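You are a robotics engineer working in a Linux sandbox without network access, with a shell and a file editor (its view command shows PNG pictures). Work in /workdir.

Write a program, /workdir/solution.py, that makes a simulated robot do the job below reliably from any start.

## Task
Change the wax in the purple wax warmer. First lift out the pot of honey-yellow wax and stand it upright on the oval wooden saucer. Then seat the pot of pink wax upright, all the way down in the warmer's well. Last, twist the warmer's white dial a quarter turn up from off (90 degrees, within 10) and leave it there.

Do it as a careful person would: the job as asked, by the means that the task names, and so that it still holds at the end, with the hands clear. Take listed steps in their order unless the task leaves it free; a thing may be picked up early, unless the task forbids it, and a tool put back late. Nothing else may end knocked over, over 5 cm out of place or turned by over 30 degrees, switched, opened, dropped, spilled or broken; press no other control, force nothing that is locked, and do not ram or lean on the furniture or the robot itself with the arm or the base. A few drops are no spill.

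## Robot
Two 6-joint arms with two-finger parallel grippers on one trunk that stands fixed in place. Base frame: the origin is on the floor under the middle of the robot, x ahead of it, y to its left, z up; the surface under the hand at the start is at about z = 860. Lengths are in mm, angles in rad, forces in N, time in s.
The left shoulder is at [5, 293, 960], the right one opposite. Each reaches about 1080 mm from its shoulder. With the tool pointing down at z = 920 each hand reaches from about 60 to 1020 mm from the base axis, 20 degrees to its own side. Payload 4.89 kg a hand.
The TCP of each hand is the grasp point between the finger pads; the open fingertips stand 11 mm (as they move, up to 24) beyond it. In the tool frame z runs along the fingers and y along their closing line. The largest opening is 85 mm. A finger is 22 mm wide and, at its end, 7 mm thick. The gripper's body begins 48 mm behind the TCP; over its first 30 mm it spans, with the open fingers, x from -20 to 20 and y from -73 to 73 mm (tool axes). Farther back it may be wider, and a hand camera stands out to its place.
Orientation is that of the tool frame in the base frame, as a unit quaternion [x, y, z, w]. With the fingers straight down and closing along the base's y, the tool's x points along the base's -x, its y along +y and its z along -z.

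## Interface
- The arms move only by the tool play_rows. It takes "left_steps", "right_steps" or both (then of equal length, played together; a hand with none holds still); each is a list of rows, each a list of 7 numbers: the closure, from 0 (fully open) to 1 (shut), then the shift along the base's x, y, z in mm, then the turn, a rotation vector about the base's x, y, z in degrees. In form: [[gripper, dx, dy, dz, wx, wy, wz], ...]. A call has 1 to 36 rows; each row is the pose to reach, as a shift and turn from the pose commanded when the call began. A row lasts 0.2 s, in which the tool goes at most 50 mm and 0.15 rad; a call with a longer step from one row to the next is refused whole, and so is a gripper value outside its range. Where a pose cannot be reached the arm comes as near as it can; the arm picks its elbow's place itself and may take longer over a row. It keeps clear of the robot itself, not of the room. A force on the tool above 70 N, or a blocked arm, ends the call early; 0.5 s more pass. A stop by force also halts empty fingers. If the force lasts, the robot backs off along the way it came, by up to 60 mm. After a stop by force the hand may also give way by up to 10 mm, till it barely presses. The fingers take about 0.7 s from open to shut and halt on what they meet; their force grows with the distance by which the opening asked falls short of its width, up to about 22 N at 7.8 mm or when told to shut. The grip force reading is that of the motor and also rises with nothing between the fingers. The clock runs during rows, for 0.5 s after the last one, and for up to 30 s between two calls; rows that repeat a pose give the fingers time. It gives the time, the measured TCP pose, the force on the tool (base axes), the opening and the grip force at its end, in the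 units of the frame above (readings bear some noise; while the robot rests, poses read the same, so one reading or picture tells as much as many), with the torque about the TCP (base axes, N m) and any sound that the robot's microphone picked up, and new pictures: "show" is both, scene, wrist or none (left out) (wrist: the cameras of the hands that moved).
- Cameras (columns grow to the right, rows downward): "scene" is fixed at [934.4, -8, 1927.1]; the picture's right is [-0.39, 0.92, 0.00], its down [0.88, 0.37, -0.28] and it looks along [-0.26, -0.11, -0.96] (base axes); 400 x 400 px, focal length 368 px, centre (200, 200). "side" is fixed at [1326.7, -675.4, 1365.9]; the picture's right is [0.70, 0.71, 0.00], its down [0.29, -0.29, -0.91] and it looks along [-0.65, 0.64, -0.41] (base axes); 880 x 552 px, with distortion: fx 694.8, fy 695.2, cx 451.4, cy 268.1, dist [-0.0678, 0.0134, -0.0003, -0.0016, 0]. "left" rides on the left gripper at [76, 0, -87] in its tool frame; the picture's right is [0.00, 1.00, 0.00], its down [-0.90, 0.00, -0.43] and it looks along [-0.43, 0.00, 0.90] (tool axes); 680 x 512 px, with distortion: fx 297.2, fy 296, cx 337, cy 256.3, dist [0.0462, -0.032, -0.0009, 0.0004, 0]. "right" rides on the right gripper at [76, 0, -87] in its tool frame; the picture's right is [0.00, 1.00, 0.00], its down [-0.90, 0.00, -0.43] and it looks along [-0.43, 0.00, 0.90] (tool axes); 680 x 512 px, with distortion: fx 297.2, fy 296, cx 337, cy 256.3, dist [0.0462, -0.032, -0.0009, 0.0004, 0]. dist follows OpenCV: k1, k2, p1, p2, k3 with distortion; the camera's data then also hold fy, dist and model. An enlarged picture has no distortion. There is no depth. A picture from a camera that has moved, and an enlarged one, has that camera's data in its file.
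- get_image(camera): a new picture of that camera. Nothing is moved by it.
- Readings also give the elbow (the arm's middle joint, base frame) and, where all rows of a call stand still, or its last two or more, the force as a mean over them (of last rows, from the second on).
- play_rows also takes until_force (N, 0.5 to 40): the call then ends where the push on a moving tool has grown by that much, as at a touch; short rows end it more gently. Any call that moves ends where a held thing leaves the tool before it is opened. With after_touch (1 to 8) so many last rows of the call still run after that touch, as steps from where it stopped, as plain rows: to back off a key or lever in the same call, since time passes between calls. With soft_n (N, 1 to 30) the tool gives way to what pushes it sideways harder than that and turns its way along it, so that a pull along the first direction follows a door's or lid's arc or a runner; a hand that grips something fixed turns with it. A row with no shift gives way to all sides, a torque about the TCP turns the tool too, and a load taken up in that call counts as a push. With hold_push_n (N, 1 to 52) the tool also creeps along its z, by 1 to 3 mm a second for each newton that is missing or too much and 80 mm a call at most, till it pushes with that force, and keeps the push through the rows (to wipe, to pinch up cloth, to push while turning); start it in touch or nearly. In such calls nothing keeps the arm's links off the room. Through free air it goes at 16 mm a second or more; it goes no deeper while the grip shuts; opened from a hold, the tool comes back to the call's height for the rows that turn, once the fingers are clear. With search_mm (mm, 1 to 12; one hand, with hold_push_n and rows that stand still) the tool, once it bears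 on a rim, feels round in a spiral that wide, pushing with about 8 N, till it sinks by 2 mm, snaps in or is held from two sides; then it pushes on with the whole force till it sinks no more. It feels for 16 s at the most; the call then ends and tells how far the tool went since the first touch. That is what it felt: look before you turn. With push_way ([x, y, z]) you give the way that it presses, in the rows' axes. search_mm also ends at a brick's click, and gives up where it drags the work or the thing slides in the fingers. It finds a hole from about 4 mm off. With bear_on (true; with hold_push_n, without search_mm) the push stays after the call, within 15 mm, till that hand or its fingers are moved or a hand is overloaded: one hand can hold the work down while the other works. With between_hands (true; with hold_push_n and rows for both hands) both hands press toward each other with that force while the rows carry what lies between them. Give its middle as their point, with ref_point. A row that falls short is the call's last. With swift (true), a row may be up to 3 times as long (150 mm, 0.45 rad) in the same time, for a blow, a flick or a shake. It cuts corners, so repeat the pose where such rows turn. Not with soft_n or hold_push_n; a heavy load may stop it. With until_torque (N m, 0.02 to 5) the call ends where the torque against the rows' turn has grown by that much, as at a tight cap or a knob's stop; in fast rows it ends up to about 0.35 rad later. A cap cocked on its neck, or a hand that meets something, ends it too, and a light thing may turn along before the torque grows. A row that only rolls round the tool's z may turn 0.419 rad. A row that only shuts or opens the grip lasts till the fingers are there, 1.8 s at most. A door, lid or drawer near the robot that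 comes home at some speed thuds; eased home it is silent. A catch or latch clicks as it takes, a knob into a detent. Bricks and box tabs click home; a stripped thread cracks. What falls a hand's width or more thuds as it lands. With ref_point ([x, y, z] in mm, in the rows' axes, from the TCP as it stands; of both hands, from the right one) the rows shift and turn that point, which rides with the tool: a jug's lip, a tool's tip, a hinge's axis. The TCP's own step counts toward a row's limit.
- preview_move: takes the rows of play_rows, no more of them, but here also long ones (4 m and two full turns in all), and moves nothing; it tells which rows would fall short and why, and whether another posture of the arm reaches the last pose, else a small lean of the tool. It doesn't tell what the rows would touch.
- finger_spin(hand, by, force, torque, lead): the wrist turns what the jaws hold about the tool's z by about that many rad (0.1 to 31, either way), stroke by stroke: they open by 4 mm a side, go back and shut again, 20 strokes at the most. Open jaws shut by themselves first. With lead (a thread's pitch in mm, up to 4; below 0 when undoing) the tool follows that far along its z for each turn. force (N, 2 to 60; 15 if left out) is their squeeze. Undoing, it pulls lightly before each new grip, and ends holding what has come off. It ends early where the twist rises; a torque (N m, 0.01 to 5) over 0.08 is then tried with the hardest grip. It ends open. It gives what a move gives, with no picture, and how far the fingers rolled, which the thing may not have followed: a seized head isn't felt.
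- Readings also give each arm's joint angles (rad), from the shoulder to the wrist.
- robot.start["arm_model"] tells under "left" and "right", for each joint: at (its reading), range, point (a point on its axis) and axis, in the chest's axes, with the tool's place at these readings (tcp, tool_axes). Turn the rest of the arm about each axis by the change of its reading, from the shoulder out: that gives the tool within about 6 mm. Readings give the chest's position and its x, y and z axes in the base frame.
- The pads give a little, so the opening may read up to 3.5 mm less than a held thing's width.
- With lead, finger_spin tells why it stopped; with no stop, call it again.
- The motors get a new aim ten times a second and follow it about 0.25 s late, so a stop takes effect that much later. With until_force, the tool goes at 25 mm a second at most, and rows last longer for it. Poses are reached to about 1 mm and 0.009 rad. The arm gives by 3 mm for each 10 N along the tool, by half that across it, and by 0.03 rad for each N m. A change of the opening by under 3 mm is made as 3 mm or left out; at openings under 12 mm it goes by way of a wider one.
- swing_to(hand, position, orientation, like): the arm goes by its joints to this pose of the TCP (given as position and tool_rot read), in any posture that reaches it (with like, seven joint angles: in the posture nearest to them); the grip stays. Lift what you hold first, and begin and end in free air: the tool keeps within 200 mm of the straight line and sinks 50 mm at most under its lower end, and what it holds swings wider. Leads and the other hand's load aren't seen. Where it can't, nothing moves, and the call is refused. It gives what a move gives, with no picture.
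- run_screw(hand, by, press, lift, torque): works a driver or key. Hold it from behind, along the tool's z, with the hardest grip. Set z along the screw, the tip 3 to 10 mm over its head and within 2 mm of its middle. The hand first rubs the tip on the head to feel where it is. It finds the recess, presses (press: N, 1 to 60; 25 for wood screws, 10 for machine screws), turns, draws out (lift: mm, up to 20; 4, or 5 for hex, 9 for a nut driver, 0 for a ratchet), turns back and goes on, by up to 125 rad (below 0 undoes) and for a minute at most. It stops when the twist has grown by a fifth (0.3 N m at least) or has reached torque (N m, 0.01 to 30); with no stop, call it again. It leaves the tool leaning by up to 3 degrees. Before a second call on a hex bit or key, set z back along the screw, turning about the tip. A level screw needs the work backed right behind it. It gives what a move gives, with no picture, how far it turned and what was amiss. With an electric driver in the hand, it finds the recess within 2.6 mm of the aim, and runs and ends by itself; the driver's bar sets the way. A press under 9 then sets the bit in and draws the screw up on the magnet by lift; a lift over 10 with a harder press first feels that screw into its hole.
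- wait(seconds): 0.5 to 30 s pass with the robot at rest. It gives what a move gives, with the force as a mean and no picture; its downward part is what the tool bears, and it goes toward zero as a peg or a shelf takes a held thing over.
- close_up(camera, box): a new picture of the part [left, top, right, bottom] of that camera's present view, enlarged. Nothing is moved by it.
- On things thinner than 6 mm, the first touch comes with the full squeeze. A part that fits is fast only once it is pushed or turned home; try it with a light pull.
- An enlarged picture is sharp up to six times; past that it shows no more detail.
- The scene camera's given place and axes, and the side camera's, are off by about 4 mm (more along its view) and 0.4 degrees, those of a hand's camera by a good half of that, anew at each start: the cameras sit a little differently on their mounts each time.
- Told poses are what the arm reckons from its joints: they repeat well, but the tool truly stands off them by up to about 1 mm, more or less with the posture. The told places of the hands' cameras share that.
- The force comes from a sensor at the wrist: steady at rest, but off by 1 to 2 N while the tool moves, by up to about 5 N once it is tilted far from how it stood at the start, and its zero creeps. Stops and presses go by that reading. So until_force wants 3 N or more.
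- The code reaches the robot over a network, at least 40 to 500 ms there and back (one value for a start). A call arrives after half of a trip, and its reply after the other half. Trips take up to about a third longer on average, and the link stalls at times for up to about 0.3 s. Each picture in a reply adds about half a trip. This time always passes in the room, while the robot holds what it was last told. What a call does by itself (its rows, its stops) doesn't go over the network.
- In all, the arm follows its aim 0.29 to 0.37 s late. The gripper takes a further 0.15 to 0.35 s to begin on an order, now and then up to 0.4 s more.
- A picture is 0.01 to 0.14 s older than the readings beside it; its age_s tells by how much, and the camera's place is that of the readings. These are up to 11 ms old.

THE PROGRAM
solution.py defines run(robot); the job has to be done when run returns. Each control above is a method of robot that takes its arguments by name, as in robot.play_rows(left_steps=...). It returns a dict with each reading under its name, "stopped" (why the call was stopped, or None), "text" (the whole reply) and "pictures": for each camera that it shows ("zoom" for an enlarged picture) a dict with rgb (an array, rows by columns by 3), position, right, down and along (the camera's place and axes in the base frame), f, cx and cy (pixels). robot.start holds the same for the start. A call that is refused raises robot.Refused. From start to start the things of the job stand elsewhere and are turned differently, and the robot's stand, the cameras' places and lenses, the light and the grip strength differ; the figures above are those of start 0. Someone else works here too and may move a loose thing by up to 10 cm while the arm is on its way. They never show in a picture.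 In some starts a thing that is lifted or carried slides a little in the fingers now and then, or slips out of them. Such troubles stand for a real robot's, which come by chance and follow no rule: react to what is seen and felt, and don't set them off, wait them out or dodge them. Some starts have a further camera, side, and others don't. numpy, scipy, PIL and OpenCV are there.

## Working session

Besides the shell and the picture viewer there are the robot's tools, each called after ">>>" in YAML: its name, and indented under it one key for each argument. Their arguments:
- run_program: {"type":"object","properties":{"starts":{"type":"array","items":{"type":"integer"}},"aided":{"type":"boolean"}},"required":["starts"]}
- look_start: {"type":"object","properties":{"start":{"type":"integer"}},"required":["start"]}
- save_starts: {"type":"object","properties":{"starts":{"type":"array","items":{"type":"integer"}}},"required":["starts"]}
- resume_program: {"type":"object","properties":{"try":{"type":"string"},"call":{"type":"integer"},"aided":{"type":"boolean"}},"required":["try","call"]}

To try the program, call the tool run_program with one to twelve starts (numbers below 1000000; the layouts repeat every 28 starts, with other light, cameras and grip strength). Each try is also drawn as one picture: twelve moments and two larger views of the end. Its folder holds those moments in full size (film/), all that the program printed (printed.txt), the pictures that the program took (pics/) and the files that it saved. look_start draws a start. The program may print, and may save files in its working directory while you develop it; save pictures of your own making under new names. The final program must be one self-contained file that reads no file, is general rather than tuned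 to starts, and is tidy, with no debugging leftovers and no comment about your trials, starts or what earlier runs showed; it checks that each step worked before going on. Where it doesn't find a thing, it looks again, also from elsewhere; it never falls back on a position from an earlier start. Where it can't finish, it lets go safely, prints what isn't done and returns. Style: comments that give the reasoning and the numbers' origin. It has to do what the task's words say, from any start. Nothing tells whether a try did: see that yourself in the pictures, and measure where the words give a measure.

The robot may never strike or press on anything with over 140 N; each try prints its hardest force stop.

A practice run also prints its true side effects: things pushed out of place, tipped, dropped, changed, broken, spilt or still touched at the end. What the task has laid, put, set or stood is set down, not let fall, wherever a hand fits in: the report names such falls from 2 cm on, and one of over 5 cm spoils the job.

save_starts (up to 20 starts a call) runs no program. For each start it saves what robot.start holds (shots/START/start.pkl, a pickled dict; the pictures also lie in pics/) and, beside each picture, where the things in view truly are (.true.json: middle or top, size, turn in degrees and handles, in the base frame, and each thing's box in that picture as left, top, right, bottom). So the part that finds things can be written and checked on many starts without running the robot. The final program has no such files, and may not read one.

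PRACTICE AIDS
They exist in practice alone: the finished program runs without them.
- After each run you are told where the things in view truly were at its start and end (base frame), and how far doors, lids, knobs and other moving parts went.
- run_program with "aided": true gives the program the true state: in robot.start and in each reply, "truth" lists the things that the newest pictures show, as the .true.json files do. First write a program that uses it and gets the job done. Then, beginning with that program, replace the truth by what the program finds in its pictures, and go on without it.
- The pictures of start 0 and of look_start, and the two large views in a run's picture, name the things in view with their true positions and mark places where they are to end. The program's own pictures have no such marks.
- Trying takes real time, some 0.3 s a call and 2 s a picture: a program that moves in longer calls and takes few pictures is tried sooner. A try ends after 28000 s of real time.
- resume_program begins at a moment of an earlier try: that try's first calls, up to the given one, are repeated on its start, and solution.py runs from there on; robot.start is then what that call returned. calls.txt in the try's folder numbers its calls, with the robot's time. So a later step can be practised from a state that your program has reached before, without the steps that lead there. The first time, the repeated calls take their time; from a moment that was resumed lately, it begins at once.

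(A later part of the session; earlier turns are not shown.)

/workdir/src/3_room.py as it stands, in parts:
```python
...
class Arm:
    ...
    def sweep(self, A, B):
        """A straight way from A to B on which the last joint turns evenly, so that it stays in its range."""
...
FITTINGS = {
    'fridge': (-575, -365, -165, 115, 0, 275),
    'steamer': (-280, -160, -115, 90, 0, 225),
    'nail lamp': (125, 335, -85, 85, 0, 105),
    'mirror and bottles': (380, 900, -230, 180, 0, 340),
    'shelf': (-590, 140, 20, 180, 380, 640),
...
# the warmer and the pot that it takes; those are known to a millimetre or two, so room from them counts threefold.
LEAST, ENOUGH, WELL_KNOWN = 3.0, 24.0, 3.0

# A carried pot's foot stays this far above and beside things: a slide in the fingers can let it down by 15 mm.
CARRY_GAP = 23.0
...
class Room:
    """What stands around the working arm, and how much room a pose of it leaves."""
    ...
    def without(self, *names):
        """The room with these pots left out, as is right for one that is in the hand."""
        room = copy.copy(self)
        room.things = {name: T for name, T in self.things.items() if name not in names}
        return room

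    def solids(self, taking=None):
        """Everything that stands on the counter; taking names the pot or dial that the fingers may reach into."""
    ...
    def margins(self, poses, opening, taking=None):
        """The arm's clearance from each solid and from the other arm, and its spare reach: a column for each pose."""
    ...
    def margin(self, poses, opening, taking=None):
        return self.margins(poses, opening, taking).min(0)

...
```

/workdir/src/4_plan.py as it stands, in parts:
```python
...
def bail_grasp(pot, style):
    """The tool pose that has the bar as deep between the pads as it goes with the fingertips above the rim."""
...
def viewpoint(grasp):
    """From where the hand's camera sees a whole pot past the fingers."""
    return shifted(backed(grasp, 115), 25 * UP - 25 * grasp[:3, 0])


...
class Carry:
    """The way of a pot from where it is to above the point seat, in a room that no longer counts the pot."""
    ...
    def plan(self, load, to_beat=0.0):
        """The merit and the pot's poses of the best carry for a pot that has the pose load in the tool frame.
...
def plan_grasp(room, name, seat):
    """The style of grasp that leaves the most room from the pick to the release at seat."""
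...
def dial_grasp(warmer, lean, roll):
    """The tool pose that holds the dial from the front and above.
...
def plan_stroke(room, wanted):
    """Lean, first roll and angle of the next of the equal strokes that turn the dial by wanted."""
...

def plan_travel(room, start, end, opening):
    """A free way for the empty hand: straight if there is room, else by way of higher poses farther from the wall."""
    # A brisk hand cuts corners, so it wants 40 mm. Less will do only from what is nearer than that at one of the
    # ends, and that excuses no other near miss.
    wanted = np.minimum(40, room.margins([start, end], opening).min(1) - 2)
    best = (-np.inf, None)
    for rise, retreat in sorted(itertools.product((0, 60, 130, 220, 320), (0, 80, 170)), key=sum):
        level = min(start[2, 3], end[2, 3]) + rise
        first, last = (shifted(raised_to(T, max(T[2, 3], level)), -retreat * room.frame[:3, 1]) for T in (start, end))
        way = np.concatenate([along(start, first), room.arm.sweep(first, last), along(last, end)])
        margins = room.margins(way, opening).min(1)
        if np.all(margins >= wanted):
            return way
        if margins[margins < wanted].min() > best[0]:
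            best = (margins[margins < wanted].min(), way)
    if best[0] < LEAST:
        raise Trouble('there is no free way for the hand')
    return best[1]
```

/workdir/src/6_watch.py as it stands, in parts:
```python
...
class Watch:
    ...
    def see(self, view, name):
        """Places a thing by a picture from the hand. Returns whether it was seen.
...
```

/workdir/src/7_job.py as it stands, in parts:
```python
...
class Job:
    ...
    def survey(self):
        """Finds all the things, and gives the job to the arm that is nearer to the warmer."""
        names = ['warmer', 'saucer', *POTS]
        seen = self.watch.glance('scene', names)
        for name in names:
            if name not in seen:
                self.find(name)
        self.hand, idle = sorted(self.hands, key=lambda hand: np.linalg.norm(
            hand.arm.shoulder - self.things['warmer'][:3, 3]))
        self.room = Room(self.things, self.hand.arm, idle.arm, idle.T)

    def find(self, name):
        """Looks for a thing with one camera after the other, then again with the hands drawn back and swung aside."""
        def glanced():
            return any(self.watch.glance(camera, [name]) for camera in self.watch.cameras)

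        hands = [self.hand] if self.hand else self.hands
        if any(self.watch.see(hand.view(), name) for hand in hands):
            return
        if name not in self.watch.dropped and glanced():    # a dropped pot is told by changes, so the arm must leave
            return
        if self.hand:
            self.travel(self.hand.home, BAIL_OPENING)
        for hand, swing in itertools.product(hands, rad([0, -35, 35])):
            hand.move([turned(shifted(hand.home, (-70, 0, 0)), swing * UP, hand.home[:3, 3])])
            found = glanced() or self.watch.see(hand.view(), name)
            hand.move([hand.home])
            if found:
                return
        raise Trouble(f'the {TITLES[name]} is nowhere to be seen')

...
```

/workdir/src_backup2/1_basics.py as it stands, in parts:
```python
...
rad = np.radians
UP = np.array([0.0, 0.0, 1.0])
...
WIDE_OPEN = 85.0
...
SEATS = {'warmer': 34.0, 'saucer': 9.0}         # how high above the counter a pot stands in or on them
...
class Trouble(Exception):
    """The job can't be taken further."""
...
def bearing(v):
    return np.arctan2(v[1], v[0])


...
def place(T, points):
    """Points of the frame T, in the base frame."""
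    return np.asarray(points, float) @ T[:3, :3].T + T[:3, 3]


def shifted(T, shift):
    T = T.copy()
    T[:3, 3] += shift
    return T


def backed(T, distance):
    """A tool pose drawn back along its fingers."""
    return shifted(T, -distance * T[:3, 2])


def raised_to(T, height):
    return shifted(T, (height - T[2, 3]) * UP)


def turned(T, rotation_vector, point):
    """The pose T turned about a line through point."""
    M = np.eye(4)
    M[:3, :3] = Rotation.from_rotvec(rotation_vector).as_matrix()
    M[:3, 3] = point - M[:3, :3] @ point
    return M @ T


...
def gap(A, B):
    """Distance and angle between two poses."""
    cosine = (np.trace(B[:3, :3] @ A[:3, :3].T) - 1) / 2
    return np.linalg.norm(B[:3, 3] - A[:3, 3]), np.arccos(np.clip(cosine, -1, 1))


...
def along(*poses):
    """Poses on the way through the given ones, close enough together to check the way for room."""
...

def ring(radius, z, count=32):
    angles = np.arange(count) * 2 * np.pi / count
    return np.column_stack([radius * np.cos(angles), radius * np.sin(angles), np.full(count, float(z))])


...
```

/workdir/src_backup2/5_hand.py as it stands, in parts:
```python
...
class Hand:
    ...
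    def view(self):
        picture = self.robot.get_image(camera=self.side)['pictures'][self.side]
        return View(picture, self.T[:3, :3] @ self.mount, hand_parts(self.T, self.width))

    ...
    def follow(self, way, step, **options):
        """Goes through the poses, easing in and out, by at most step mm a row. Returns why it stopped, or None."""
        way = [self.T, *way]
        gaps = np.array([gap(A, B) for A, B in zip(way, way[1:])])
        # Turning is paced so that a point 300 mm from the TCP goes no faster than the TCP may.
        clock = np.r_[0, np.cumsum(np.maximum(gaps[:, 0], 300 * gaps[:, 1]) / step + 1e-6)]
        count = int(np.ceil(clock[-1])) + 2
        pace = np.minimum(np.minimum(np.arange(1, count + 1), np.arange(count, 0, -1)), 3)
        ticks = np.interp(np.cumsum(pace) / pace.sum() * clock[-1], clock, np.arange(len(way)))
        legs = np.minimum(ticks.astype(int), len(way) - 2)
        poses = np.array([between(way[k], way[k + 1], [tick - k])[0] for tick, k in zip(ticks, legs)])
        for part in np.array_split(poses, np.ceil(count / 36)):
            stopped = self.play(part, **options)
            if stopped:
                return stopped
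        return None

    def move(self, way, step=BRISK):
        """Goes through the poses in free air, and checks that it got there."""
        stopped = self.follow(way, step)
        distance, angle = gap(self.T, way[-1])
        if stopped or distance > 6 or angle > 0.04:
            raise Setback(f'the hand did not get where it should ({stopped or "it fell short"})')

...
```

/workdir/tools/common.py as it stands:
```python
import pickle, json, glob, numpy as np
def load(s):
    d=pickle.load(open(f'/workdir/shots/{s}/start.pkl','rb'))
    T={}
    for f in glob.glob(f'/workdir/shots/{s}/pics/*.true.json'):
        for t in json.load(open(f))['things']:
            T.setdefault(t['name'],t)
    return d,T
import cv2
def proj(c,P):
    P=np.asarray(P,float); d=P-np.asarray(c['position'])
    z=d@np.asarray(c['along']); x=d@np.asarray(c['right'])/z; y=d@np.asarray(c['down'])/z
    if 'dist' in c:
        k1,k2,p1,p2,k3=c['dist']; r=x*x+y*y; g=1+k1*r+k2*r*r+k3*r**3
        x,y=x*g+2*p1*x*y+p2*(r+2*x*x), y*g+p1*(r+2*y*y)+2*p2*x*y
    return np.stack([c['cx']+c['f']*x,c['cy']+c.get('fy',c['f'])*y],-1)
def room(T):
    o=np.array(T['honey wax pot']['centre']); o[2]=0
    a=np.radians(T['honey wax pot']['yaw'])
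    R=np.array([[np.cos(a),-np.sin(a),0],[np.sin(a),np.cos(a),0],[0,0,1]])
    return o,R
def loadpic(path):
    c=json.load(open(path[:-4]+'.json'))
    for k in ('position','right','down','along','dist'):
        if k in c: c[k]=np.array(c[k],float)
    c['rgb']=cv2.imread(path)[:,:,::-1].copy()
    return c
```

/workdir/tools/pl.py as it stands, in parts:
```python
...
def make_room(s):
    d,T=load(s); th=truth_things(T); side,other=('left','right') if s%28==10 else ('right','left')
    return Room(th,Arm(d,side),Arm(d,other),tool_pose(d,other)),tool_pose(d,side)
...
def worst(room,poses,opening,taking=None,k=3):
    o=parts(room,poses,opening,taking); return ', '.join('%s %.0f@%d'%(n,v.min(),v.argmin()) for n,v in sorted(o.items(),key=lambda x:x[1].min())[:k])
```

```bash
cd /workdir && cat > /tmp/t16.py <<'E'
exec(open('/workdir/tools/pl.py').read())
from multiprocessing import Pool
def names_of(room): 
    return list(FITTINGS)+['s%d'%k for k in range(len(room.solids())-len(FITTINGS))]+['counter','idle','spare']
def tr(room,A,B,op,tag,out):
    t=time.time()
    try:
        w=plan_travel(room,A,B,op)
    except Trouble as e:
        out.append(f'{tag}: TROUBLE A[{worst(room,[A],op)}] B[{worst(room,[B],op)}]'); return
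    m=room.margins(w,op).min(1); wanted=np.minimum(40,room.margins([A,B],op).min(1)-2); n=names_of(room)
    bad=[f'{n[k]} {m[k]:.0f}/{wanted[k]:.0f}' for k in range(len(m)) if m[k]<wanted[k] or (m[k]<3 and n[k]!='spare')]
    L=np.linalg.norm(np.diff(w[:,:3,3],axis=0),axis=1).sum()
    out.append(f'{tag} {L:.0f}mm up{w[:,2,3].max()-max(A[2,3],B[2,3]):.0f} {bad if bad else ""}')
def one(s):
    out=[]
    room,home=make_room(s); th=room.things; at=home; op=85
    try:
        for name,base in (('honey','saucer'),('pink','warmer')):
            seat=np.array([*th[base][:2,3],860+SEATS[base]])
            st=plan_grasp(room,name,seat); G=bail_grasp(th[name],st); V=viewpoint(G)
            tr(room,at,V,op,name,out); op=17
            tr(room,V,home,17,'h',out)
            L=np.linalg.inv(G)@th[name]
            m,way=Carry(room.without(name),th[name],seat).plan(L)
            th[name]=raised_to(way[-1],seat[2]); at=viewpoint(th[name]@np.linalg.inv(L))
            tr(room,at,home,17,'h',out)
        ang=0
        while ang<rad(88):
            lean,roll,a=plan_stroke(room,rad(90)-ang)
            D=backed(dial_grasp(th['warmer'],lean,roll),45); tr(room,at,D,46,'dial',out)
            at=backed(dial_grasp(th['warmer'],lean,roll+a),45); ang+=a
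        tr(room,at,home,46,'HOME',out)
    except Trouble as e: out.append('TROUBLE '+str(e))
    return s,out
if __name__=='__main__':
    S=sorted(int(x) for x in os.listdir('/workdir/shots'))
    if len(sys.argv)>1: S=[int(x) for x in sys.argv[1:]]
    with Pool(8) as p:
        for s,o in p.imap(one,S): print(s,s%28,' | '.join(o))
E
nproc; OMP_NUM_THREADS=1 timeout 570 python /tmp/t16.py > /tmp/t16.out 2>&1; grep -c . /tmp/t16.out; grep -E "\[|TROUBLE" /tmp/t16.out | cut -c1-420
```

```text
2
64
0 0 honey 509mm up0  | h 509mm up0  | h 225mm up0 ['spare 32/34'] | pink 313mm up0  | h 316mm up0  | h 513mm up0  | dial 188mm up0  | dial 34mm up0  | HOME 565mm up0 
2 2 honey 538mm up0  | h 538mm up0  | h 247mm up0 ['spare 29/34'] | pink 346mm up0  | h 411mm up0  | h 536mm up0  | dial 181mm up0  | dial 34mm up0  | HOME 558mm up0 
4 4 honey 587mm up0  | h 587mm up0  | h 225mm up0 ['spare 14/22'] | pink 357mm up0  | h 408mm up0  | h 589mm up0  | dial 178mm up0  | dial 34mm up0  | HOME 633mm up0 
6 6 honey 489mm up0  | h 489mm up0  | h 120mm up0  | pink 280mm up0 ['spare 33/40'] | h 342mm up0  | h 492mm up0  | dial 165mm up0  | dial 34mm up0  | HOME 504mm up0 
8 8 honey 531mm up0  | h 531mm up0  | h 244mm up0 ['spare 38/40'] | pink 396mm up0  | h 335mm up0  | h 530mm up0  | dial 175mm up0  | dial 34mm up0  | HOME 559mm up0 
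10 10 honey 392mm up0  | h 552mm up0  | h 287mm up0  | pink: TROUBLE A[idle 49@0, s3 68@0, spare 109@0] B[idle 52@0, s4 72@0, spare 113@0] | h 407mm up0 ['idle 30/40'] | h 389mm up0  | dial 192mm up0  | dial 21mm up0  | dial 16mm up0  | HOME 587mm up0 ['nail strips 36/38', 'spare 27/35']
11 11 honey 578mm up0  | h 578mm up0  | h 380mm up0  | pink 359mm up0  | h 259mm up0 ['spare 36/40'] | h 560mm up0  | dial 164mm up0  | dial 37mm up0  | HOME 605mm up0 
12 12 honey 489mm up0  | h 489mm up0  | h 224mm up0 ['spare 22/25'] | pink 391mm up0 ['spare 12/25'] | h 333mm up0  | h 536mm up0  | dial 186mm up0  | dial 34mm up0  | HOME 543mm up0 
22 22 honey 574mm up0  | h 574mm up0  | h 253mm up0 ['spare 28/40'] | pink 434mm up0 ['idle 27/40', 'spare 8/28'] | h 348mm up0  | h 577mm up0  | dial 184mm up0  | dial 34mm up0  | HOME 594mm up0 
23 23 honey 591mm up0  | h 591mm up0  | h 225mm up0 ['spare 33/36'] | pink 255mm up0  | h 295mm up0  | h 578mm up0  | dial 177mm up0  | dial 34mm up0  | HOME 605mm up0 
26 26 honey 548mm up0  | h 548mm up0  | h 225mm up0 ['spare 25/26'] | pink 428mm up0  | h 380mm up0  | h 554mm up0  | dial 187mm up0  | dial 34mm up0  | HOME 544mm up0 
28 0 honey 508mm up0  | h 508mm up0  | h 181mm up0 ['spare 29/34'] | pink 313mm up0  | h 290mm up0  | h 514mm up0  | dial 188mm up0  | dial 34mm up0  | HOME 543mm up0 
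30 2 honey 544mm up0  | h 544mm up0  | h 187mm up0 ['spare 32/34'] | pink 346mm up0  | h 408mm up0  | h 547mm up0  | dial 181mm up0  | dial 34mm up0  | HOME 595mm up0 
32 4 honey 514mm up0  | h 514mm up0  | h 269mm up0 ['spare 19/22'] | pink 357mm up0  | h 314mm up0  | h 515mm up0  | dial 178mm up0  | dial 34mm up0  | HOME 516mm up0 
34 6 honey 543mm up0  | h 543mm up0  | h 154mm up0  | pink 280mm up0 ['spare 33/40'] | h 407mm up0  | h 546mm up0  | dial 165mm up0  | dial 34mm up0  | HOME 550mm up0 
38 10 honey 565mm up0  | h 613mm up0  | h 565mm up59 ['idle 40/40'] | pink 468mm up128 ['idle 4/40'] | h 607mm up0 ['idle 25/40'] | h 611mm up0  | dial 192mm up0  | dial 21mm up0  | dial 16mm up0  | HOME 741mm up0 
66 10 honey 610mm up0  | h 610mm up0  | h 320mm up0  | pink 468mm up128 ['idle 39/40'] | h 496mm up0  | h 608mm up0  | dial 192mm up0  | dial 21mm up0  | dial 16mm up0  | HOME 734mm up0 
94 10 honey 700mm up0 ['fridge 32/40'] | h 700mm up0  | h: TROUBLE A[idle 68@0, s3 68@0, spare 109@0] B[spare -16@0, shelf 21@0, fridge 78@0] | pink 468mm up128 ['idle 34/40'] | h: TROUBLE A[s4 72@0, idle 81@0, spare 113@0] B[spare -16@0, shelf 21@0, fridge 78@0] | h 696mm up0  | dial 192mm up0  | dial 21mm up0  | dial 16mm up0  | HOME 767mm up0 ['fridge 6/25', 'steamer 3/40']
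1011 3 honey 560mm up0  | h 560mm up0  | h 293mm up0  | pink 261mm up0  | h 381mm up0  | h 563mm up0  | dial 229mm up0  | dial 40mm up0  | HOME 729mm up0 ['s3 29/40', 'spare 22/23']
1018 10 honey 634mm up0 ['fridge -0/-2', 'spare 24/28'] | h 634mm up0 ['fridge 0/-2', 'spare 24/28'] | h 310mm up0 ['fridge 0/-2'] | pink 300mm up58 ['idle 8/28'] | h 451mm up0 ['fridge 0/-2'] | h 631mm up0 ['fridge 0/-2', 'spare 24/30'] | dial 196mm up0  | dial 21mm up0  | dial 16mm up0  | HOME 652mm up0 ['fridge -0/-2', 'nail strips 36/38', 'spare 24/30']
1023 15 honey 608mm up0  | h 608mm up0  | h 213mm up0 ['spare 29/30'] | pink 258mm up0  | h 392mm up0  | h 588mm up0  | dial 186mm up0  | dial 34mm up0  | HOME 630mm up0 
1031 23 honey 570mm up0  | h 570mm up0  | h 217mm up0 ['spare 36/36'] | pink 255mm up0  | h 298mm up0  | h 555mm up0  | dial 177mm up0  | dial 34mm up0  | HOME 592mm up0 
1046 10 honey 568mm up0  | h 568mm up0 ['fridge 23/35'] | h 325mm up0  | pink 211mm up0 ['idle 28/40'] | h 491mm up0  | h 565mm up0 ['fridge 24/35'] | dial 192mm up0  | dial 21mm up0  | dial 16mm up0  | HOME 876mm up0 ['nail strips 36/38', 's3 40/40', 'spare 6/9']
1074 10 honey 530mm up0  | h 530mm up0  | h 300mm up0  | pink 284mm up40  | h 408mm up0  | h 350mm up0  | dial 212mm up0  | dial 21mm up0  | dial 16mm up0  | HOME 575mm up0 ['nail strips 36/38', 'spare 27/35']
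1102 10 honey 655mm up0 ['fridge 18/25', 'spare 15/27'] | h 546mm up0 ['fridge 19/25', 'spare 19/27'] | h 491mm up7  | pink 468mm up128 ['idle 8/40'] | h 646mm up4 ['idle 32/40'] | h 543mm up0 ['fridge 20/25', 'spare 23/27'] | dial 192mm up0  | dial 21mm up0  | dial 16mm up0  | HOME 683mm up0 ['fridge 15/25', 'nail strips 36/38', 'spare 15/27']
1130 10 honey 444mm up0  | h 444mm up0  | h 327mm up0  | pink 211mm up0 ['idle 19/40'] | h 451mm up0  | h 440mm up0  | dial 192mm up0  | dial 21mm up0  | dial 16mm up0  | HOME 655mm up0 ['nail strips 36/38', 'spare 27/35']
1158 10 honey 562mm up0  | h 562mm up0 ['fridge 21/27'] | h 467mm up4  | pink 468mm up128 ['idle 26/40'] | h 632mm up2  | h 559mm up0 ['fridge 22/27'] | dial 192mm up0  | dial 21mm up0  | dial 16mm up0  | HOME 696mm up0 ['nail strips 36/38', 'spare 6/14']
1186 10 honey 535mm up0  | h 535mm up0  | h 278mm up0  | pink 458mm up126 ['idle 21/22'] | h 444mm up0  | h 531mm up0  | dial 200mm up0  | dial 21mm up0  | dial 16mm up0  | HOME 562mm up0 
1214 10 honey 628mm up0  | h 628mm up0  | h 444mm up0  | pink 300mm up58 ['idle 29/40'] | h 523mm up0  | h 462mm up0  | dial 196mm up0  | dial 21mm up0  | dial 16mm up0  | HOME 677mm up0 ['nail strips 36/38', 'spare 27/35']
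1242 10 honey 532mm up0  | h 532mm up0  | h 321mm up0  | pink 457mm up128 ['idle 10/37'] | h 442mm up0 ['idle 30/37'] | h 527mm up0  | dial 192mm up0  | dial 21mm up0  | dial 16mm up0  | HOME 579mm up0 ['nail strips 36/38', 'spare 27/35']
1270 10 honey 593mm up0  | h 593mm up0  | h 255mm up0  | pink 211mm up0 ['idle 17/40'] | h 403mm up0 ['idle 40/40'] | h 591mm up0  | dial 192mm up0  | dial 21mm up0  | dial 16mm up0  | HOME 448mm up0 ['steamer 29/40']
1298 10 honey 676mm up0  | h 676mm up0  | h 290mm up0  | pink 457mm up128 ['idle 12/40'] | h 964mm up197 ['idle 18/40'] | h 673mm up0  | dial 192mm up0  | dial 21mm up0  | dial 16mm up0  | HOME 687mm up0 
1326 10 honey 590mm up0  | h 590mm up0  | h 358mm up0  | pink 300mm up58 ['idle 30/40'] | h 505mm up0  | h 586mm up0  | dial 196mm up0  | dial 21mm up0  | dial 16mm up0  | HOME 602mm up0 ['fridge 9/25', 'steamer 8/40']
```

```bash
cd /workdir && ls shots/94 shots/94/pics; cat > /tmp/t17.py <<'E'
exec(open('/workdir/tools/pl.py').read())
np.set_printoptions(precision=0,suppress=True)
for s in sorted(int(x) for x in os.listdir('/workdir/shots')):
    if s%28==10 or s<4:
        room,home=make_room(s); d,_=load(s); F=np.linalg.inv(room.frame)
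        o='right' if s%28==10 else 'left'
        print(s,'warmer',room.frame[:3,3],np.degrees(bearing(room.frame[:3,0])).round(),'home',home[:3,3],'in room',(F@home)[:3,3],'idle',np.array(d[o+'_position']),'shoulder',place(F,room.arm.shoulder),'pink',(F@room.things['pink'])[:2,3],'saucer',(F@room.things['saucer'])[:2,3],worst(room,[home],85,k=2))
E
python /tmp/t17.py
```

```text
shots/94:
pics
start.pkl

shots/94/pics:
000_left.json
000_left.png
000_left.true.json
000_right.json
000_right.png
000_right.true.json
000_scene.json
000_scene.png
000_scene.true.json
000_side.json
000_side.png
000_side.true.json
0 warmer [1032. -113.  860.] -45.0 home [ 482. -288. 1252.] in room [-266. -513.  392.] idle [ 463.  100. 1190.] shoulder [-470. -905.  100.] pink [  -4. -291.] saucer [-288. -415.] spare 81@0, idle 273@0
1 warmer [ 997. -148.  860.] -45.0 home [ 534. -418. 1214.] in room [-136. -518.  354.] idle [ 387.   31. 1205.] shoulder [-470. -855.  100.] pink [   2. -363.] saucer [-262. -472.] spare 98@0, s4 267@0
2 warmer [1068. -148.  860.] -45.0 home [ 521. -430. 1198.] in room [-187. -586.  338.] idle [ 382.   68. 1217.] shoulder [-520. -905.  100.] pink [ -69. -175.] saucer [-264. -449.] spare 90@0, idle 312@0
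3 warmer [1032. -184.  860.] -45.0 home [ 525. -426. 1196.] in room [-187. -530.  336.] idle [ 388.   14. 1235.] shoulder [-521. -854.  100.] pink [ -82. -202.] saucer [ -43. -343.] spare 93@0, idle 272@0
10 warmer [810. 700. 860.] -0.0 home [ 491.  506. 1186.] in room [-319. -194.  326.] idle [ 381.   72. 1166.] shoulder [-750. -280.  100.] pink [   1. -426.] saucer [-341. -377.] fridge 45@0, spare 79@0
38 warmer [810. 700. 860.] -0.0 home [ 332.  452. 1223.] in room [-478. -248.  363.] idle [ 383.   66. 1161.] shoulder [-750. -280.  100.] pink [   1. -426.] saucer [-341. -377.] spare -11@0, fridge 73@0
66 warmer [810. 700. 860.] -0.0 home [ 334.  451. 1210.] in room [-476. -249.  350.] idle [ 388.    2. 1216.] shoulder [-750. -280.  100.] pink [   1. -426.] saucer [-341. -377.] spare -10@0, fridge 62@0
94 warmer [810. 700. 860.] -0.0 home [ 222.  629. 1237.] in room [-588.  -71.  377.] idle [ 388.   19. 1197.] shoulder [-750. -280.  100.] pink [   1. -426.] saucer [-341. -377.] spare -16@0, shelf 16@0
1018 warmer [810. 700. 860.] -0.0 home [ 396.  520. 1159.] in room [-414. -180.  299.] idle [ 472.   44. 1170.] shoulder [-750. -280.  100.] pink [   1. -426.] saucer [-341. -377.] fridge -0@0, spare 32@0
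1046 warmer [810. 700. 860.] -0.0 home [ 363.  497. 1186.] in room [-447. -203.  326.] idle [ 387.   21. 1235.] shoulder [-750. -280.  100.] pink [   1. -426.] saucer [-341. -377.] spare 11@0, fridge 28@0
1074 warmer [810. 700. 860.] -0.0 home [ 504.  560. 1189.] in room [-306. -140.  329.] idle [ 470.   64. 1165.] shoulder [-750. -280.  100.] pink [   1. -426.] saucer [-341. -377.] shelf 51@0, fridge 57@0
1102 warmer [810. 700. 860.] -0.0 home [ 373.  566. 1186.] in room [-437. -134.  326.] idle [ 384.   58. 1168.] shoulder [-750. -280.  100.] pink [   1. -426.] saucer [-341. -377.] fridge 27@0, spare 29@0
1130 warmer [810. 700. 860.] -0.0 home [ 458.  504. 1254.] in room [-352. -196.  394.] idle [ 385.   46. 1215.] shoulder [-750. -280.  100.] pink [   1. -426.] saucer [-341. -377.] spare 62@0, fridge 95@0
1158 warmer [810. 700. 860.] -0.0 home [ 361.  535. 1188.] in room [-449. -165.  328.] idle [ 388.   21. 1222.] shoulder [-750. -280.  100.] pink [   1. -426.] saucer [-341. -377.] spare 16@0, fridge 29@0
1186 warmer [810. 700. 860.] -0.0 home [ 386.  406. 1240.] in room [-424. -294.  380.] idle [ 474.    4. 1161.] shoulder [-750. -280.  100.] pink [   1. -426.] saucer [-341. -377.] spare 19@0, fridge 114@0
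1214 warmer [810. 700. 860.] -0.0 home [ 409.  611. 1227.] in room [-401.  -89.  367.] idle [ 474.   17. 1178.] shoulder [-750. -280.  100.] pink [   1. -426.] saucer [-341. -377.] shelf 34@0, spare 57@0
1242 warmer [810. 700. 860.] -0.0 home [ 503.  560. 1193.] in room [-307. -140.  333.] idle [ 381.   74. 1126.] shoulder [-750. -280.  100.] pink [   1. -426.] saucer [-341. -377.] shelf 51@0, fridge 60@0
1270 warmer [810. 700. 860.] -0.0 home [ 450.  473. 1153.] in room [-360. -227.  293.] idle [ 383.   63. 1206.] shoulder [-750. -280.  100.] pink [   1. -426.] saucer [-341. -377.] fridge 10@0, spare 55@0
1298 warmer [810. 700. 860.] -0.0 home [ 372.  463. 1183.] in room [-438. -237.  323.] idle [ 381.   76. 1145.] shoulder [-750. -280.  100.] pink [   1. -426.] saucer [-341. -377.] spare 12@0, fridge 34@0
1326 warmer [810. 700. 860.] -0.0 home [ 340.  513. 1218.] in room [-470. -187.  358.] idle [ 474.   21. 1166.] shoulder [-750. -280.  100.] pink [   1. -426.] saucer [-341. -377.] spare 2@0, fridge 59@0
```

```bash
cd /workdir && python -c "
from PIL import Image
import glob
fs=[f for s in (94,10,1018) for f in sorted(glob.glob(f'shots/{s}/pics/*scene.png'))]
print(fs)
W=Image.new('RGB',(1800,600))
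for k,f in enumerate(fs): W.paste(Image.open(f).convert('RGB').resize((600,600),Image.LANCZOS),(600*k,0))
W.save('/tmp/l10.png')
"
```

```text
['shots/94/pics/000_scene.png', 'shots/10/pics/000_scene.png', 'shots/1018/pics/000_scene.png']
```

View /tmp/l10.png

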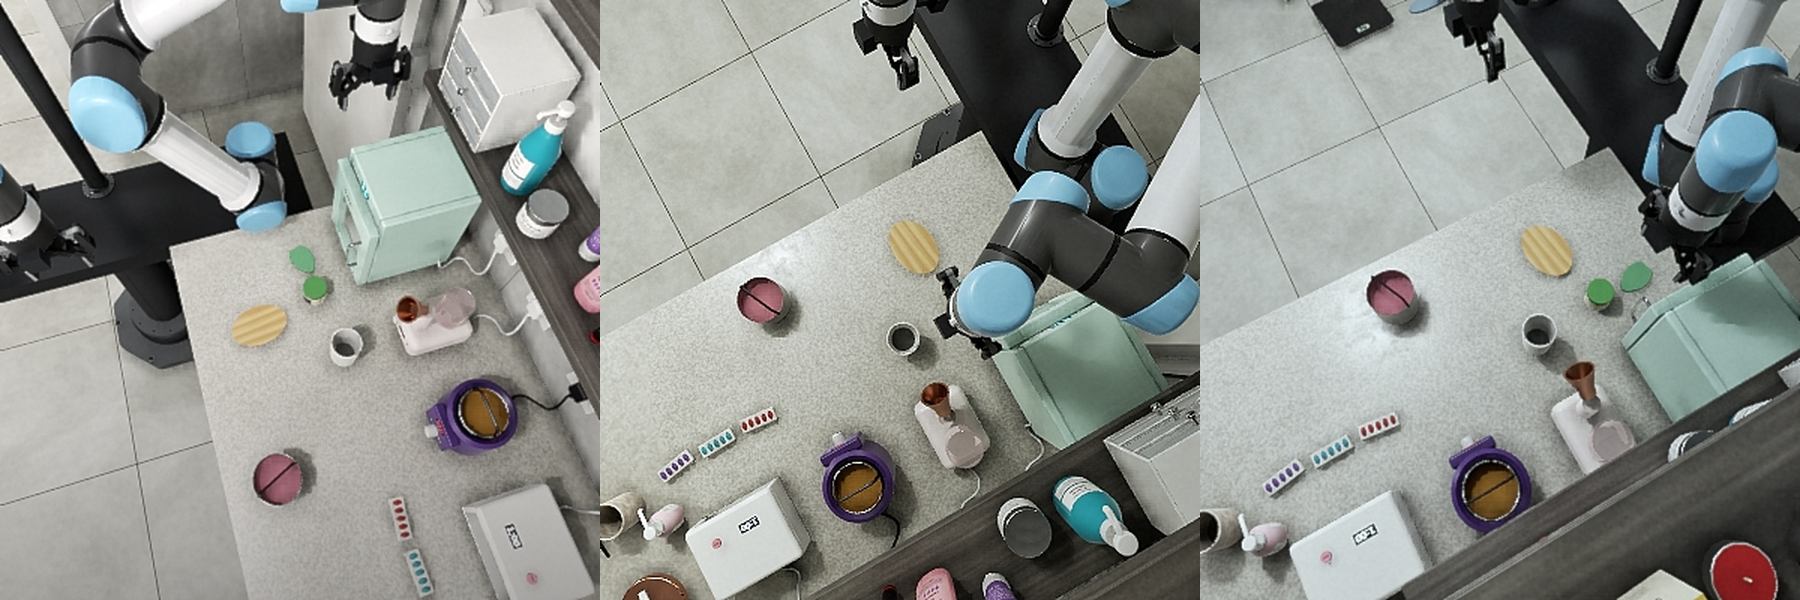

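```bash
cd /workdir && cp -r src src_backup3 && python - <<'E'
import re
p='src/4_plan.py'; s=open(p).read()
i=s.index('def plan_travel')
s=s[:i]+'''def plan_travel(room, start, end, opening):
    """A free way for the empty hand: straight if there is room, else higher up, or nearer to or farther from the wall."""
    # Less than the full room will do only from what is nearer than that at one of the ends, and that excuses no other
    # near miss.
    wanted = np.minimum(TRAVEL_ROOM, room.margins([start, end], opening).min(1) - 2)
    best = (-np.inf, None)
    detours = itertools.product((0, 60, 130, 220, 320), (0, -70, 80, 170))
    for rise, retreat in sorted(detours, key=np.linalg.norm):
        level = min(start[2, 3], end[2, 3]) + rise
        first, last = (shifted(raised_to(T, max(T[2, 3], level)), -retreat * room.frame[:3, 1]) for T in (start, end))
        way = np.concatenate([along(start, first), room.arm.sweep(first, last), along(last, end)])
        margins = room.margins(way, opening).min(1)
        if np.all(margins >= wanted):
            return way
        if margins[margins < wanted].min() > best[0]:
            best = (margins[margins < wanted].min(), way)
    if best[0] < LEAST:
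        raise Trouble('there is no free way for the hand')
    return best[1]


def lookouts(home):
    """Poses near home from which a hand, and the fixed cameras past it, get to see other parts of the counter."""
    return [turned(shifted(home, (-70, 0, 0)), swing * UP, home[:3, 3]) for swing in rad([0, -35, 35])]


def plan_home(room, start):
    """Where the hand waits out of the way: as near to its start as it has room to spare, also to look around."""
    homes = [shifted(start, shift) for shift in itertools.product(range(0, 301, 50), range(-200, 201, 50), (0, 50))]
    return max(homes, key=lambda T: min(room.margin([T, *lookouts(T)], WIDE_OPEN).min(), TRAVEL_ROOM)
               - gap(start, T)[0] / 100)
'''
open(p,'w').write(s)
p='src/3_room.py'; s=open(p).read()
s=s.replace('''LEAST, ENOUGH, WELL_KNOWN = 3.0, 24.0, 3.0
''','''LEAST, ENOUGH, WELL_KNOWN = 3.0, 24.0, 3.0
TRAVEL_ROOM = 40.0      # on its longer ways the hand is brisk, and cuts corners
''')
open(p,'w').write(s)
p='src/7_job.py'; s=open(p).read()
s=s.replace('''        self.room = Room(self.things, self.hand.arm, idle.arm, idle.T)
''','''        self.room = Room(self.things, self.hand.arm, idle.arm, idle.T)
        self.hand.home = plan_home(self.room, self.hand.T)
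''')
s=s.replace('''        for hand, swing in itertools.product(hands, rad([0, -35, 35])):
            hand.move([turned(shifted(hand.home, (-70, 0, 0)), swing * UP, hand.home[:3, 3])])
            found = glanced() or self.watch.see(hand.view(), name)
            hand.move([hand.home])
            if found:
                return
''','''        for hand in hands:
            for lookout in lookouts(hand.home):
                hand.move([lookout])
                found = glanced() or self.watch.see(hand.view(), name)
                hand.move([hand.home])
                if found:
                    return
''')
open(p,'w').write(s)
s=open('/tmp/t16.py').read()
s=s.replace("at=home; op=85","at=home; op=85; t=time.time(); home=plan_home(room,home); out.append('shift %s m%.0f %.2fs'%(tuple((home-at)[:3,3].round().astype(int).tolist()),room.margin([home,*lookouts(home)],85).min(),time.time()-t))")
s=s.replace("Pool(8)","Pool(2)")
open('/tmp/t16.py','w').write(s)
E
OMP_NUM_THREADS=1 timeout 570 python /tmp/t16.py > /tmp/t16.out 2>&1; grep -c . /tmp/t16.out; python - <<'E'
for l in open('/tmp/t16.out'):
    parts=l.strip().split(' | ')
    print(parts[0],'|',' | '.join(p for p in parts[1:] if '[' in p or 'TROUBLE' in p))
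E
```

```text
64
0 0 shift (0, 0, 0) m46 0.16s | 
1 1 shift (0, 0, 0) m61 0.15s | 
2 2 shift (0, 0, 0) m54 0.14s | 
3 3 shift (0, 0, 0) m56 0.15s | 
4 4 shift (50, 50, 0) m47 0.14s | 
5 5 shift (0, 50, 0) m43 0.15s | 
6 6 shift (0, 0, 0) m59 0.15s | pink 280mm up0 ['spare 33/40']
7 7 shift (50, 0, 0) m52 0.15s | 
8 8 shift (0, 0, 0) m49 0.15s | h 244mm up0 ['spare 38/40']
9 9 shift (0, -50, 0) m41 0.14s | 
10 10 shift (0, 0, 50) m43 0.14s | pink 504mm up128 ['idle 34/40'] | HOME 619mm up0 ['nail strips 36/38', 'spare 27/35']
11 11 shift (50, 0, 0) m43 0.16s | 
12 12 shift (0, 50, 0) m41 0.14s | 
13 13 shift (0, 0, 0) m54 0.15s | 
14 14 shift (0, 50, 0) m44 0.14s | 
15 15 shift (50, 0, 0) m41 0.24s | 
16 16 shift (0, 0, 0) m72 0.18s | 
17 17 shift (100, 0, 0) m63 0.14s | 
18 18 shift (100, 0, 0) m57 0.15s | 
19 19 shift (0, 0, 0) m59 0.16s | 
20 20 shift (50, 0, 0) m53 0.15s | 
21 21 shift (50, 0, 0) m58 0.16s | 
22 22 shift (50, 0, 0) m53 0.14s | h 266mm up0 ['spare 37/40'] | pink 434mm up0 ['idle 27/40', 'spare 8/28']
23 23 shift (100, 0, 0) m59 0.14s | 
24 24 shift (0, 0, 0) m69 0.15s | 
25 25 shift (50, 0, 0) m48 0.14s | 
26 26 shift (0, 0, 0) m66 0.16s | 
27 27 shift (50, 0, 0) m63 0.15s | 
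28 0 shift (0, 50, 0) m44 0.15s | 
29 1 shift (0, 0, 0) m42 0.17s | 
30 2 shift (0, 50, 0) m42 0.15s | 
31 3 shift (50, 0, 0) m48 0.15s | 
32 4 shift (0, 0, 0) m71 0.15s | 
33 5 shift (0, 50, 0) m47 0.15s | 
34 6 shift (50, 0, 0) m52 0.16s | pink 280mm up0 ['spare 33/40']
35 7 shift (50, 0, 0) m47 0.28s | 
36 8 shift (0, 0, 0) m69 0.15s | 
37 9 shift (50, 0, 0) m42 0.17s | 
38 10 shift (150, 100, 0) m45 0.15s | pink 504mm up128 ['idle 36/40'] | h 459mm up0 ['idle 33/40'] | HOME 615mm up0 ['nail strips 36/38', 'spare 27/35']
39 11 shift (0, 50, 0) m41 0.16s | 
66 10 shift (150, 100, 0) m46 0.18s | HOME 605mm up0 ['nail strips 36/38', 'spare 27/34']
81 25 shift (0, 0, 0) m44 0.15s | 
87 3 shift (0, 0, 0) m45 0.15s | 
94 10 shift (300, -100, 0) m54 0.17s | honey 700mm up0 ['fridge 32/40'] | HOME 595mm up0 ['nail strips 36/38', 'spare 27/35']
1011 3 shift (50, 0, 0) m41 0.27s | 
1018 10 shift (100, 0, 50) m47 0.16s | honey 634mm up0 ['fridge -0/-2', 'spare 24/28'] | HOME 596mm up0 ['nail strips 36/38', 'spare 27/34']
1023 15 shift (100, 0, 0) m48 0.41s | 
1025 17 shift (50, -50, 0) m43 0.16s | 
1031 23 shift (50, 0, 0) m45 0.18s | 
1039 3 shift (50, 0, 0) m49 0.16s | 
1046 10 shift (150, -50, 0) m41 0.16s | 
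1051 15 shift (0, 0, 0) m43 0.15s | 
1059 23 shift (0, 0, 0) m71 0.17s | 
1067 3 shift (50, 0, 0) m54 0.15s | 
1074 10 shift (0, -50, 50) m50 0.15s | HOME 611mm up0 ['nail strips 36/38', 'spare 27/35']
1102 10 shift (150, -50, 50) m61 0.16s | honey 655mm up0 ['fridge 18/25', 'spare 15/27'] | HOME 594mm up0 ['nail strips 36/38', 'spare 27/35']
1130 10 shift (50, 0, 0) m52 0.15s | HOME 619mm up0 ['nail strips 36/38', 'spare 27/35']
1158 10 shift (150, 0, 50) m53 0.16s | HOME 603mm up0 ['nail strips 36/38', 'spare 27/35']
1186 10 shift (100, -100, 0) m44 0.16s | 
1214 10 shift (100, -100, 0) m52 0.18s | HOME 599mm up0 ['nail strips 36/38', 'spare 27/35']
1242 10 shift (0, -50, 50) m50 0.16s | HOME 614mm up0 ['nail strips 36/38', 'spare 27/35']
1270 10 shift (50, 0, 50) m45 0.22s | HOME 436mm up0 ['steamer 33/40']
1298 10 shift (150, -50, 0) m54 0.16s | 
1326 10 shift (150, 0, 0) m44 0.15s | HOME 607mm up0 ['nail strips 36/38', 'spare 27/35']
```

```bash
cd /workdir && python - <<'E'
p='src/4_plan.py'; s=open(p).read()
i=s.index('def plan_travel'); j=s.index('def lookouts')
s=s[:i]+'''def plan_travel(room, start, end, opening):
    """The best way for the empty hand: straight, or higher up, or nearer to or farther from the wall."""
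    # Less than the least margin will do only from what is as near as that at one of the ends.
    needed = np.minimum(LEAST, room.margins([start, end], opening).min(1) - 2)
    best = (np.inf, None)
    for rise, retreat in itertools.product((0, 60, 130, 220, 320), (0, -70, 80, 170)):
        level = min(start[2, 3], end[2, 3]) + rise
        first, last = (shifted(raised_to(T, max(T[2, 3], level)), -retreat * room.frame[:3, 1]) for T in (start, end))
        way = np.concatenate([along(start, first), room.arm.sweep(first, last), along(last, end)])
        margins = room.margins(way, opening)
        # A stretch that all but touches something counts as a hundred times as long.
        toll = 1 + 100 * np.sum(np.maximum(1 - margins / TRAVEL_ROOM, 0) ** 2, axis=0)
        cost = stretches(way) @ (toll[1:] + toll[:-1])
        if cost < best[0] and np.all(margins.min(1) >= needed):
            best = (cost, way)
    if best[1] is None:
        raise Trouble('there is no free way for the hand')
    return best[1]


'''+s[j:]
open(p,'w').write(s)
p='src/1_basics.py'; s=open(p).read()
s=s.replace('''def ring(radius''','''def stretches(way):
    """The lengths of a way's legs. A turn counts as the way of a point 300 mm out, about where the wrist is."""
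    return np.max(np.array([gap(A, B) for A, B in zip(way, way[1:])]) * (1, 300), axis=1)


def ring(radius''')
open(p,'w').write(s)
p='src/5_hand.py'; s=open(p).read()
s=s.replace('''        gaps = np.array([gap(A, B) for A, B in zip(way, way[1:])])
        # Turning is paced so that a point 300 mm from the TCP goes no faster than the TCP may.
        clock = np.r_[0, np.cumsum(np.maximum(gaps[:, 0], 300 * gaps[:, 1]) / step + 1e-6)]
''','''        clock = np.r_[0, np.cumsum(stretches(way) / step + 1e-6)]
''')
open(p,'w').write(s)
s=open('/tmp/t16.py').read()
s=s.replace("""    bad=[f'{n[k]} {m[k]:.0f}/{wanted[k]:.0f}' for k in range(len(m)) if m[k]<wanted[k] or (m[k]<3 and n[k]!='spare')]""",
"""    bad=[f'{n[k]} {m[k]:.0f}/{wanted[k]:.0f}' for k in range(len(m)) if m[k]<min(wanted[k],28) or (m[k]<3 and n[k]!='spare')]
    if time.time()-t>1: bad.append('slow %.1f'%(time.time()-t))""")
open('/tmp/t16.py','w').write(s)
E
OMP_NUM_THREADS=1 timeout 570 python /tmp/t16.py > /tmp/t16.out 2>&1; grep -c . /tmp/t16.out; python - <<'E'
for l in open('/tmp/t16.out'):
    parts=l.strip().split(' | ')
    b=[p for p in parts[1:] if '[' in p or 'TROUBLE' in p]
    if b: print(parts[0].split(' shift')[0],'|',' | '.join(b))
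E
grep -E "^(0|3|10|22|94|1018|1270) " /tmp/t16.out
```

```text
64
10 10 | HOME 619mm up0 ['spare 27/35']
22 22 | pink 434mm up0 ['idle 27/40', 'spare 8/28']
38 10 | HOME 615mm up0 ['spare 27/35']
66 10 | HOME 605mm up0 ['spare 27/34']
94 10 | HOME 595mm up0 ['spare 27/35']
1018 10 | honey 634mm up0 ['fridge -0/-2', 'spare 24/28'] | HOME 596mm up0 ['spare 27/34']
1074 10 | HOME 611mm up0 ['spare 27/35']
1102 10 | honey 546mm up0 ['fridge 14/25', 'spare 19/27'] | HOME 594mm up0 ['spare 27/35']
1130 10 | HOME 619mm up0 ['spare 27/35']
1158 10 | HOME 603mm up0 ['spare 27/35']
1214 10 | HOME 599mm up0 ['spare 27/35']
1242 10 | HOME 614mm up0 ['spare 27/35']
1298 10 | honey 568mm up0 ['fridge 25/32']
1326 10 | HOME 607mm up0 ['spare 27/35']
0 0 shift (0, 0, 0) m46 0.14s | honey 509mm up0  | h 509mm up0  | h 365mm up0  | pink 313mm up0  | h 316mm up0  | h 558mm up0  | dial 337mm up0  | dial 34mm up0  | HOME 565mm up0 
3 3 shift (0, 0, 0) m56 0.13s | honey 497mm up0  | h 497mm up0  | h 233mm up0  | pink 261mm up0  | h 337mm up0  | h 507mm up0  | dial 229mm up0  | dial 345mm up130  | HOME 672mm up0 
10 10 shift (0, 0, 50) m43 0.18s | honey 392mm up0  | h 408mm up0  | h 311mm up0  | pink 504mm up128  | h 565mm up0  | h 404mm up0  | dial 192mm up0  | dial 21mm up0  | dial 16mm up0  | HOME 619mm up0 ['spare 27/35']
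22 22 shift (50, 0, 0) m53 0.14s | honey 574mm up0  | h 531mm up0  | h 266mm up0  | pink 434mm up0 ['idle 27/40', 'spare 8/28'] | h 316mm up0  | h 534mm up0  | dial 184mm up0  | dial 34mm up0  | HOME 551mm up0 
94 10 shift (300, -100, 0) m54 0.15s | honey 700mm up0  | h 375mm up0  | h 329mm up0  | pink 351mm up0  | h 425mm up0  | h 370mm up0  | dial 192mm up0  | dial 21mm up0  | dial 16mm up0  | HOME 595mm up0 ['spare 27/35']
1018 10 shift (100, 0, 50) m47 0.15s | honey 634mm up0 ['fridge -0/-2', 'spare 24/28'] | h 391mm up0  | h 295mm up0  | pink 322mm up0  | h 398mm up0  | h 386mm up0  | dial 196mm up0  | dial 21mm up0  | dial 16mm up0  | HOME 596mm up0 ['spare 27/34']
1270 10 shift (50, 0, 50) m45 0.15s | honey 593mm up0  | h 399mm up0  | h 266mm up0  | pink 504mm up128  | h 384mm up0  | h 395mm up0  | dial 192mm up0  | dial 21mm up0  | dial 16mm up0  | HOME 436mm up0 
```

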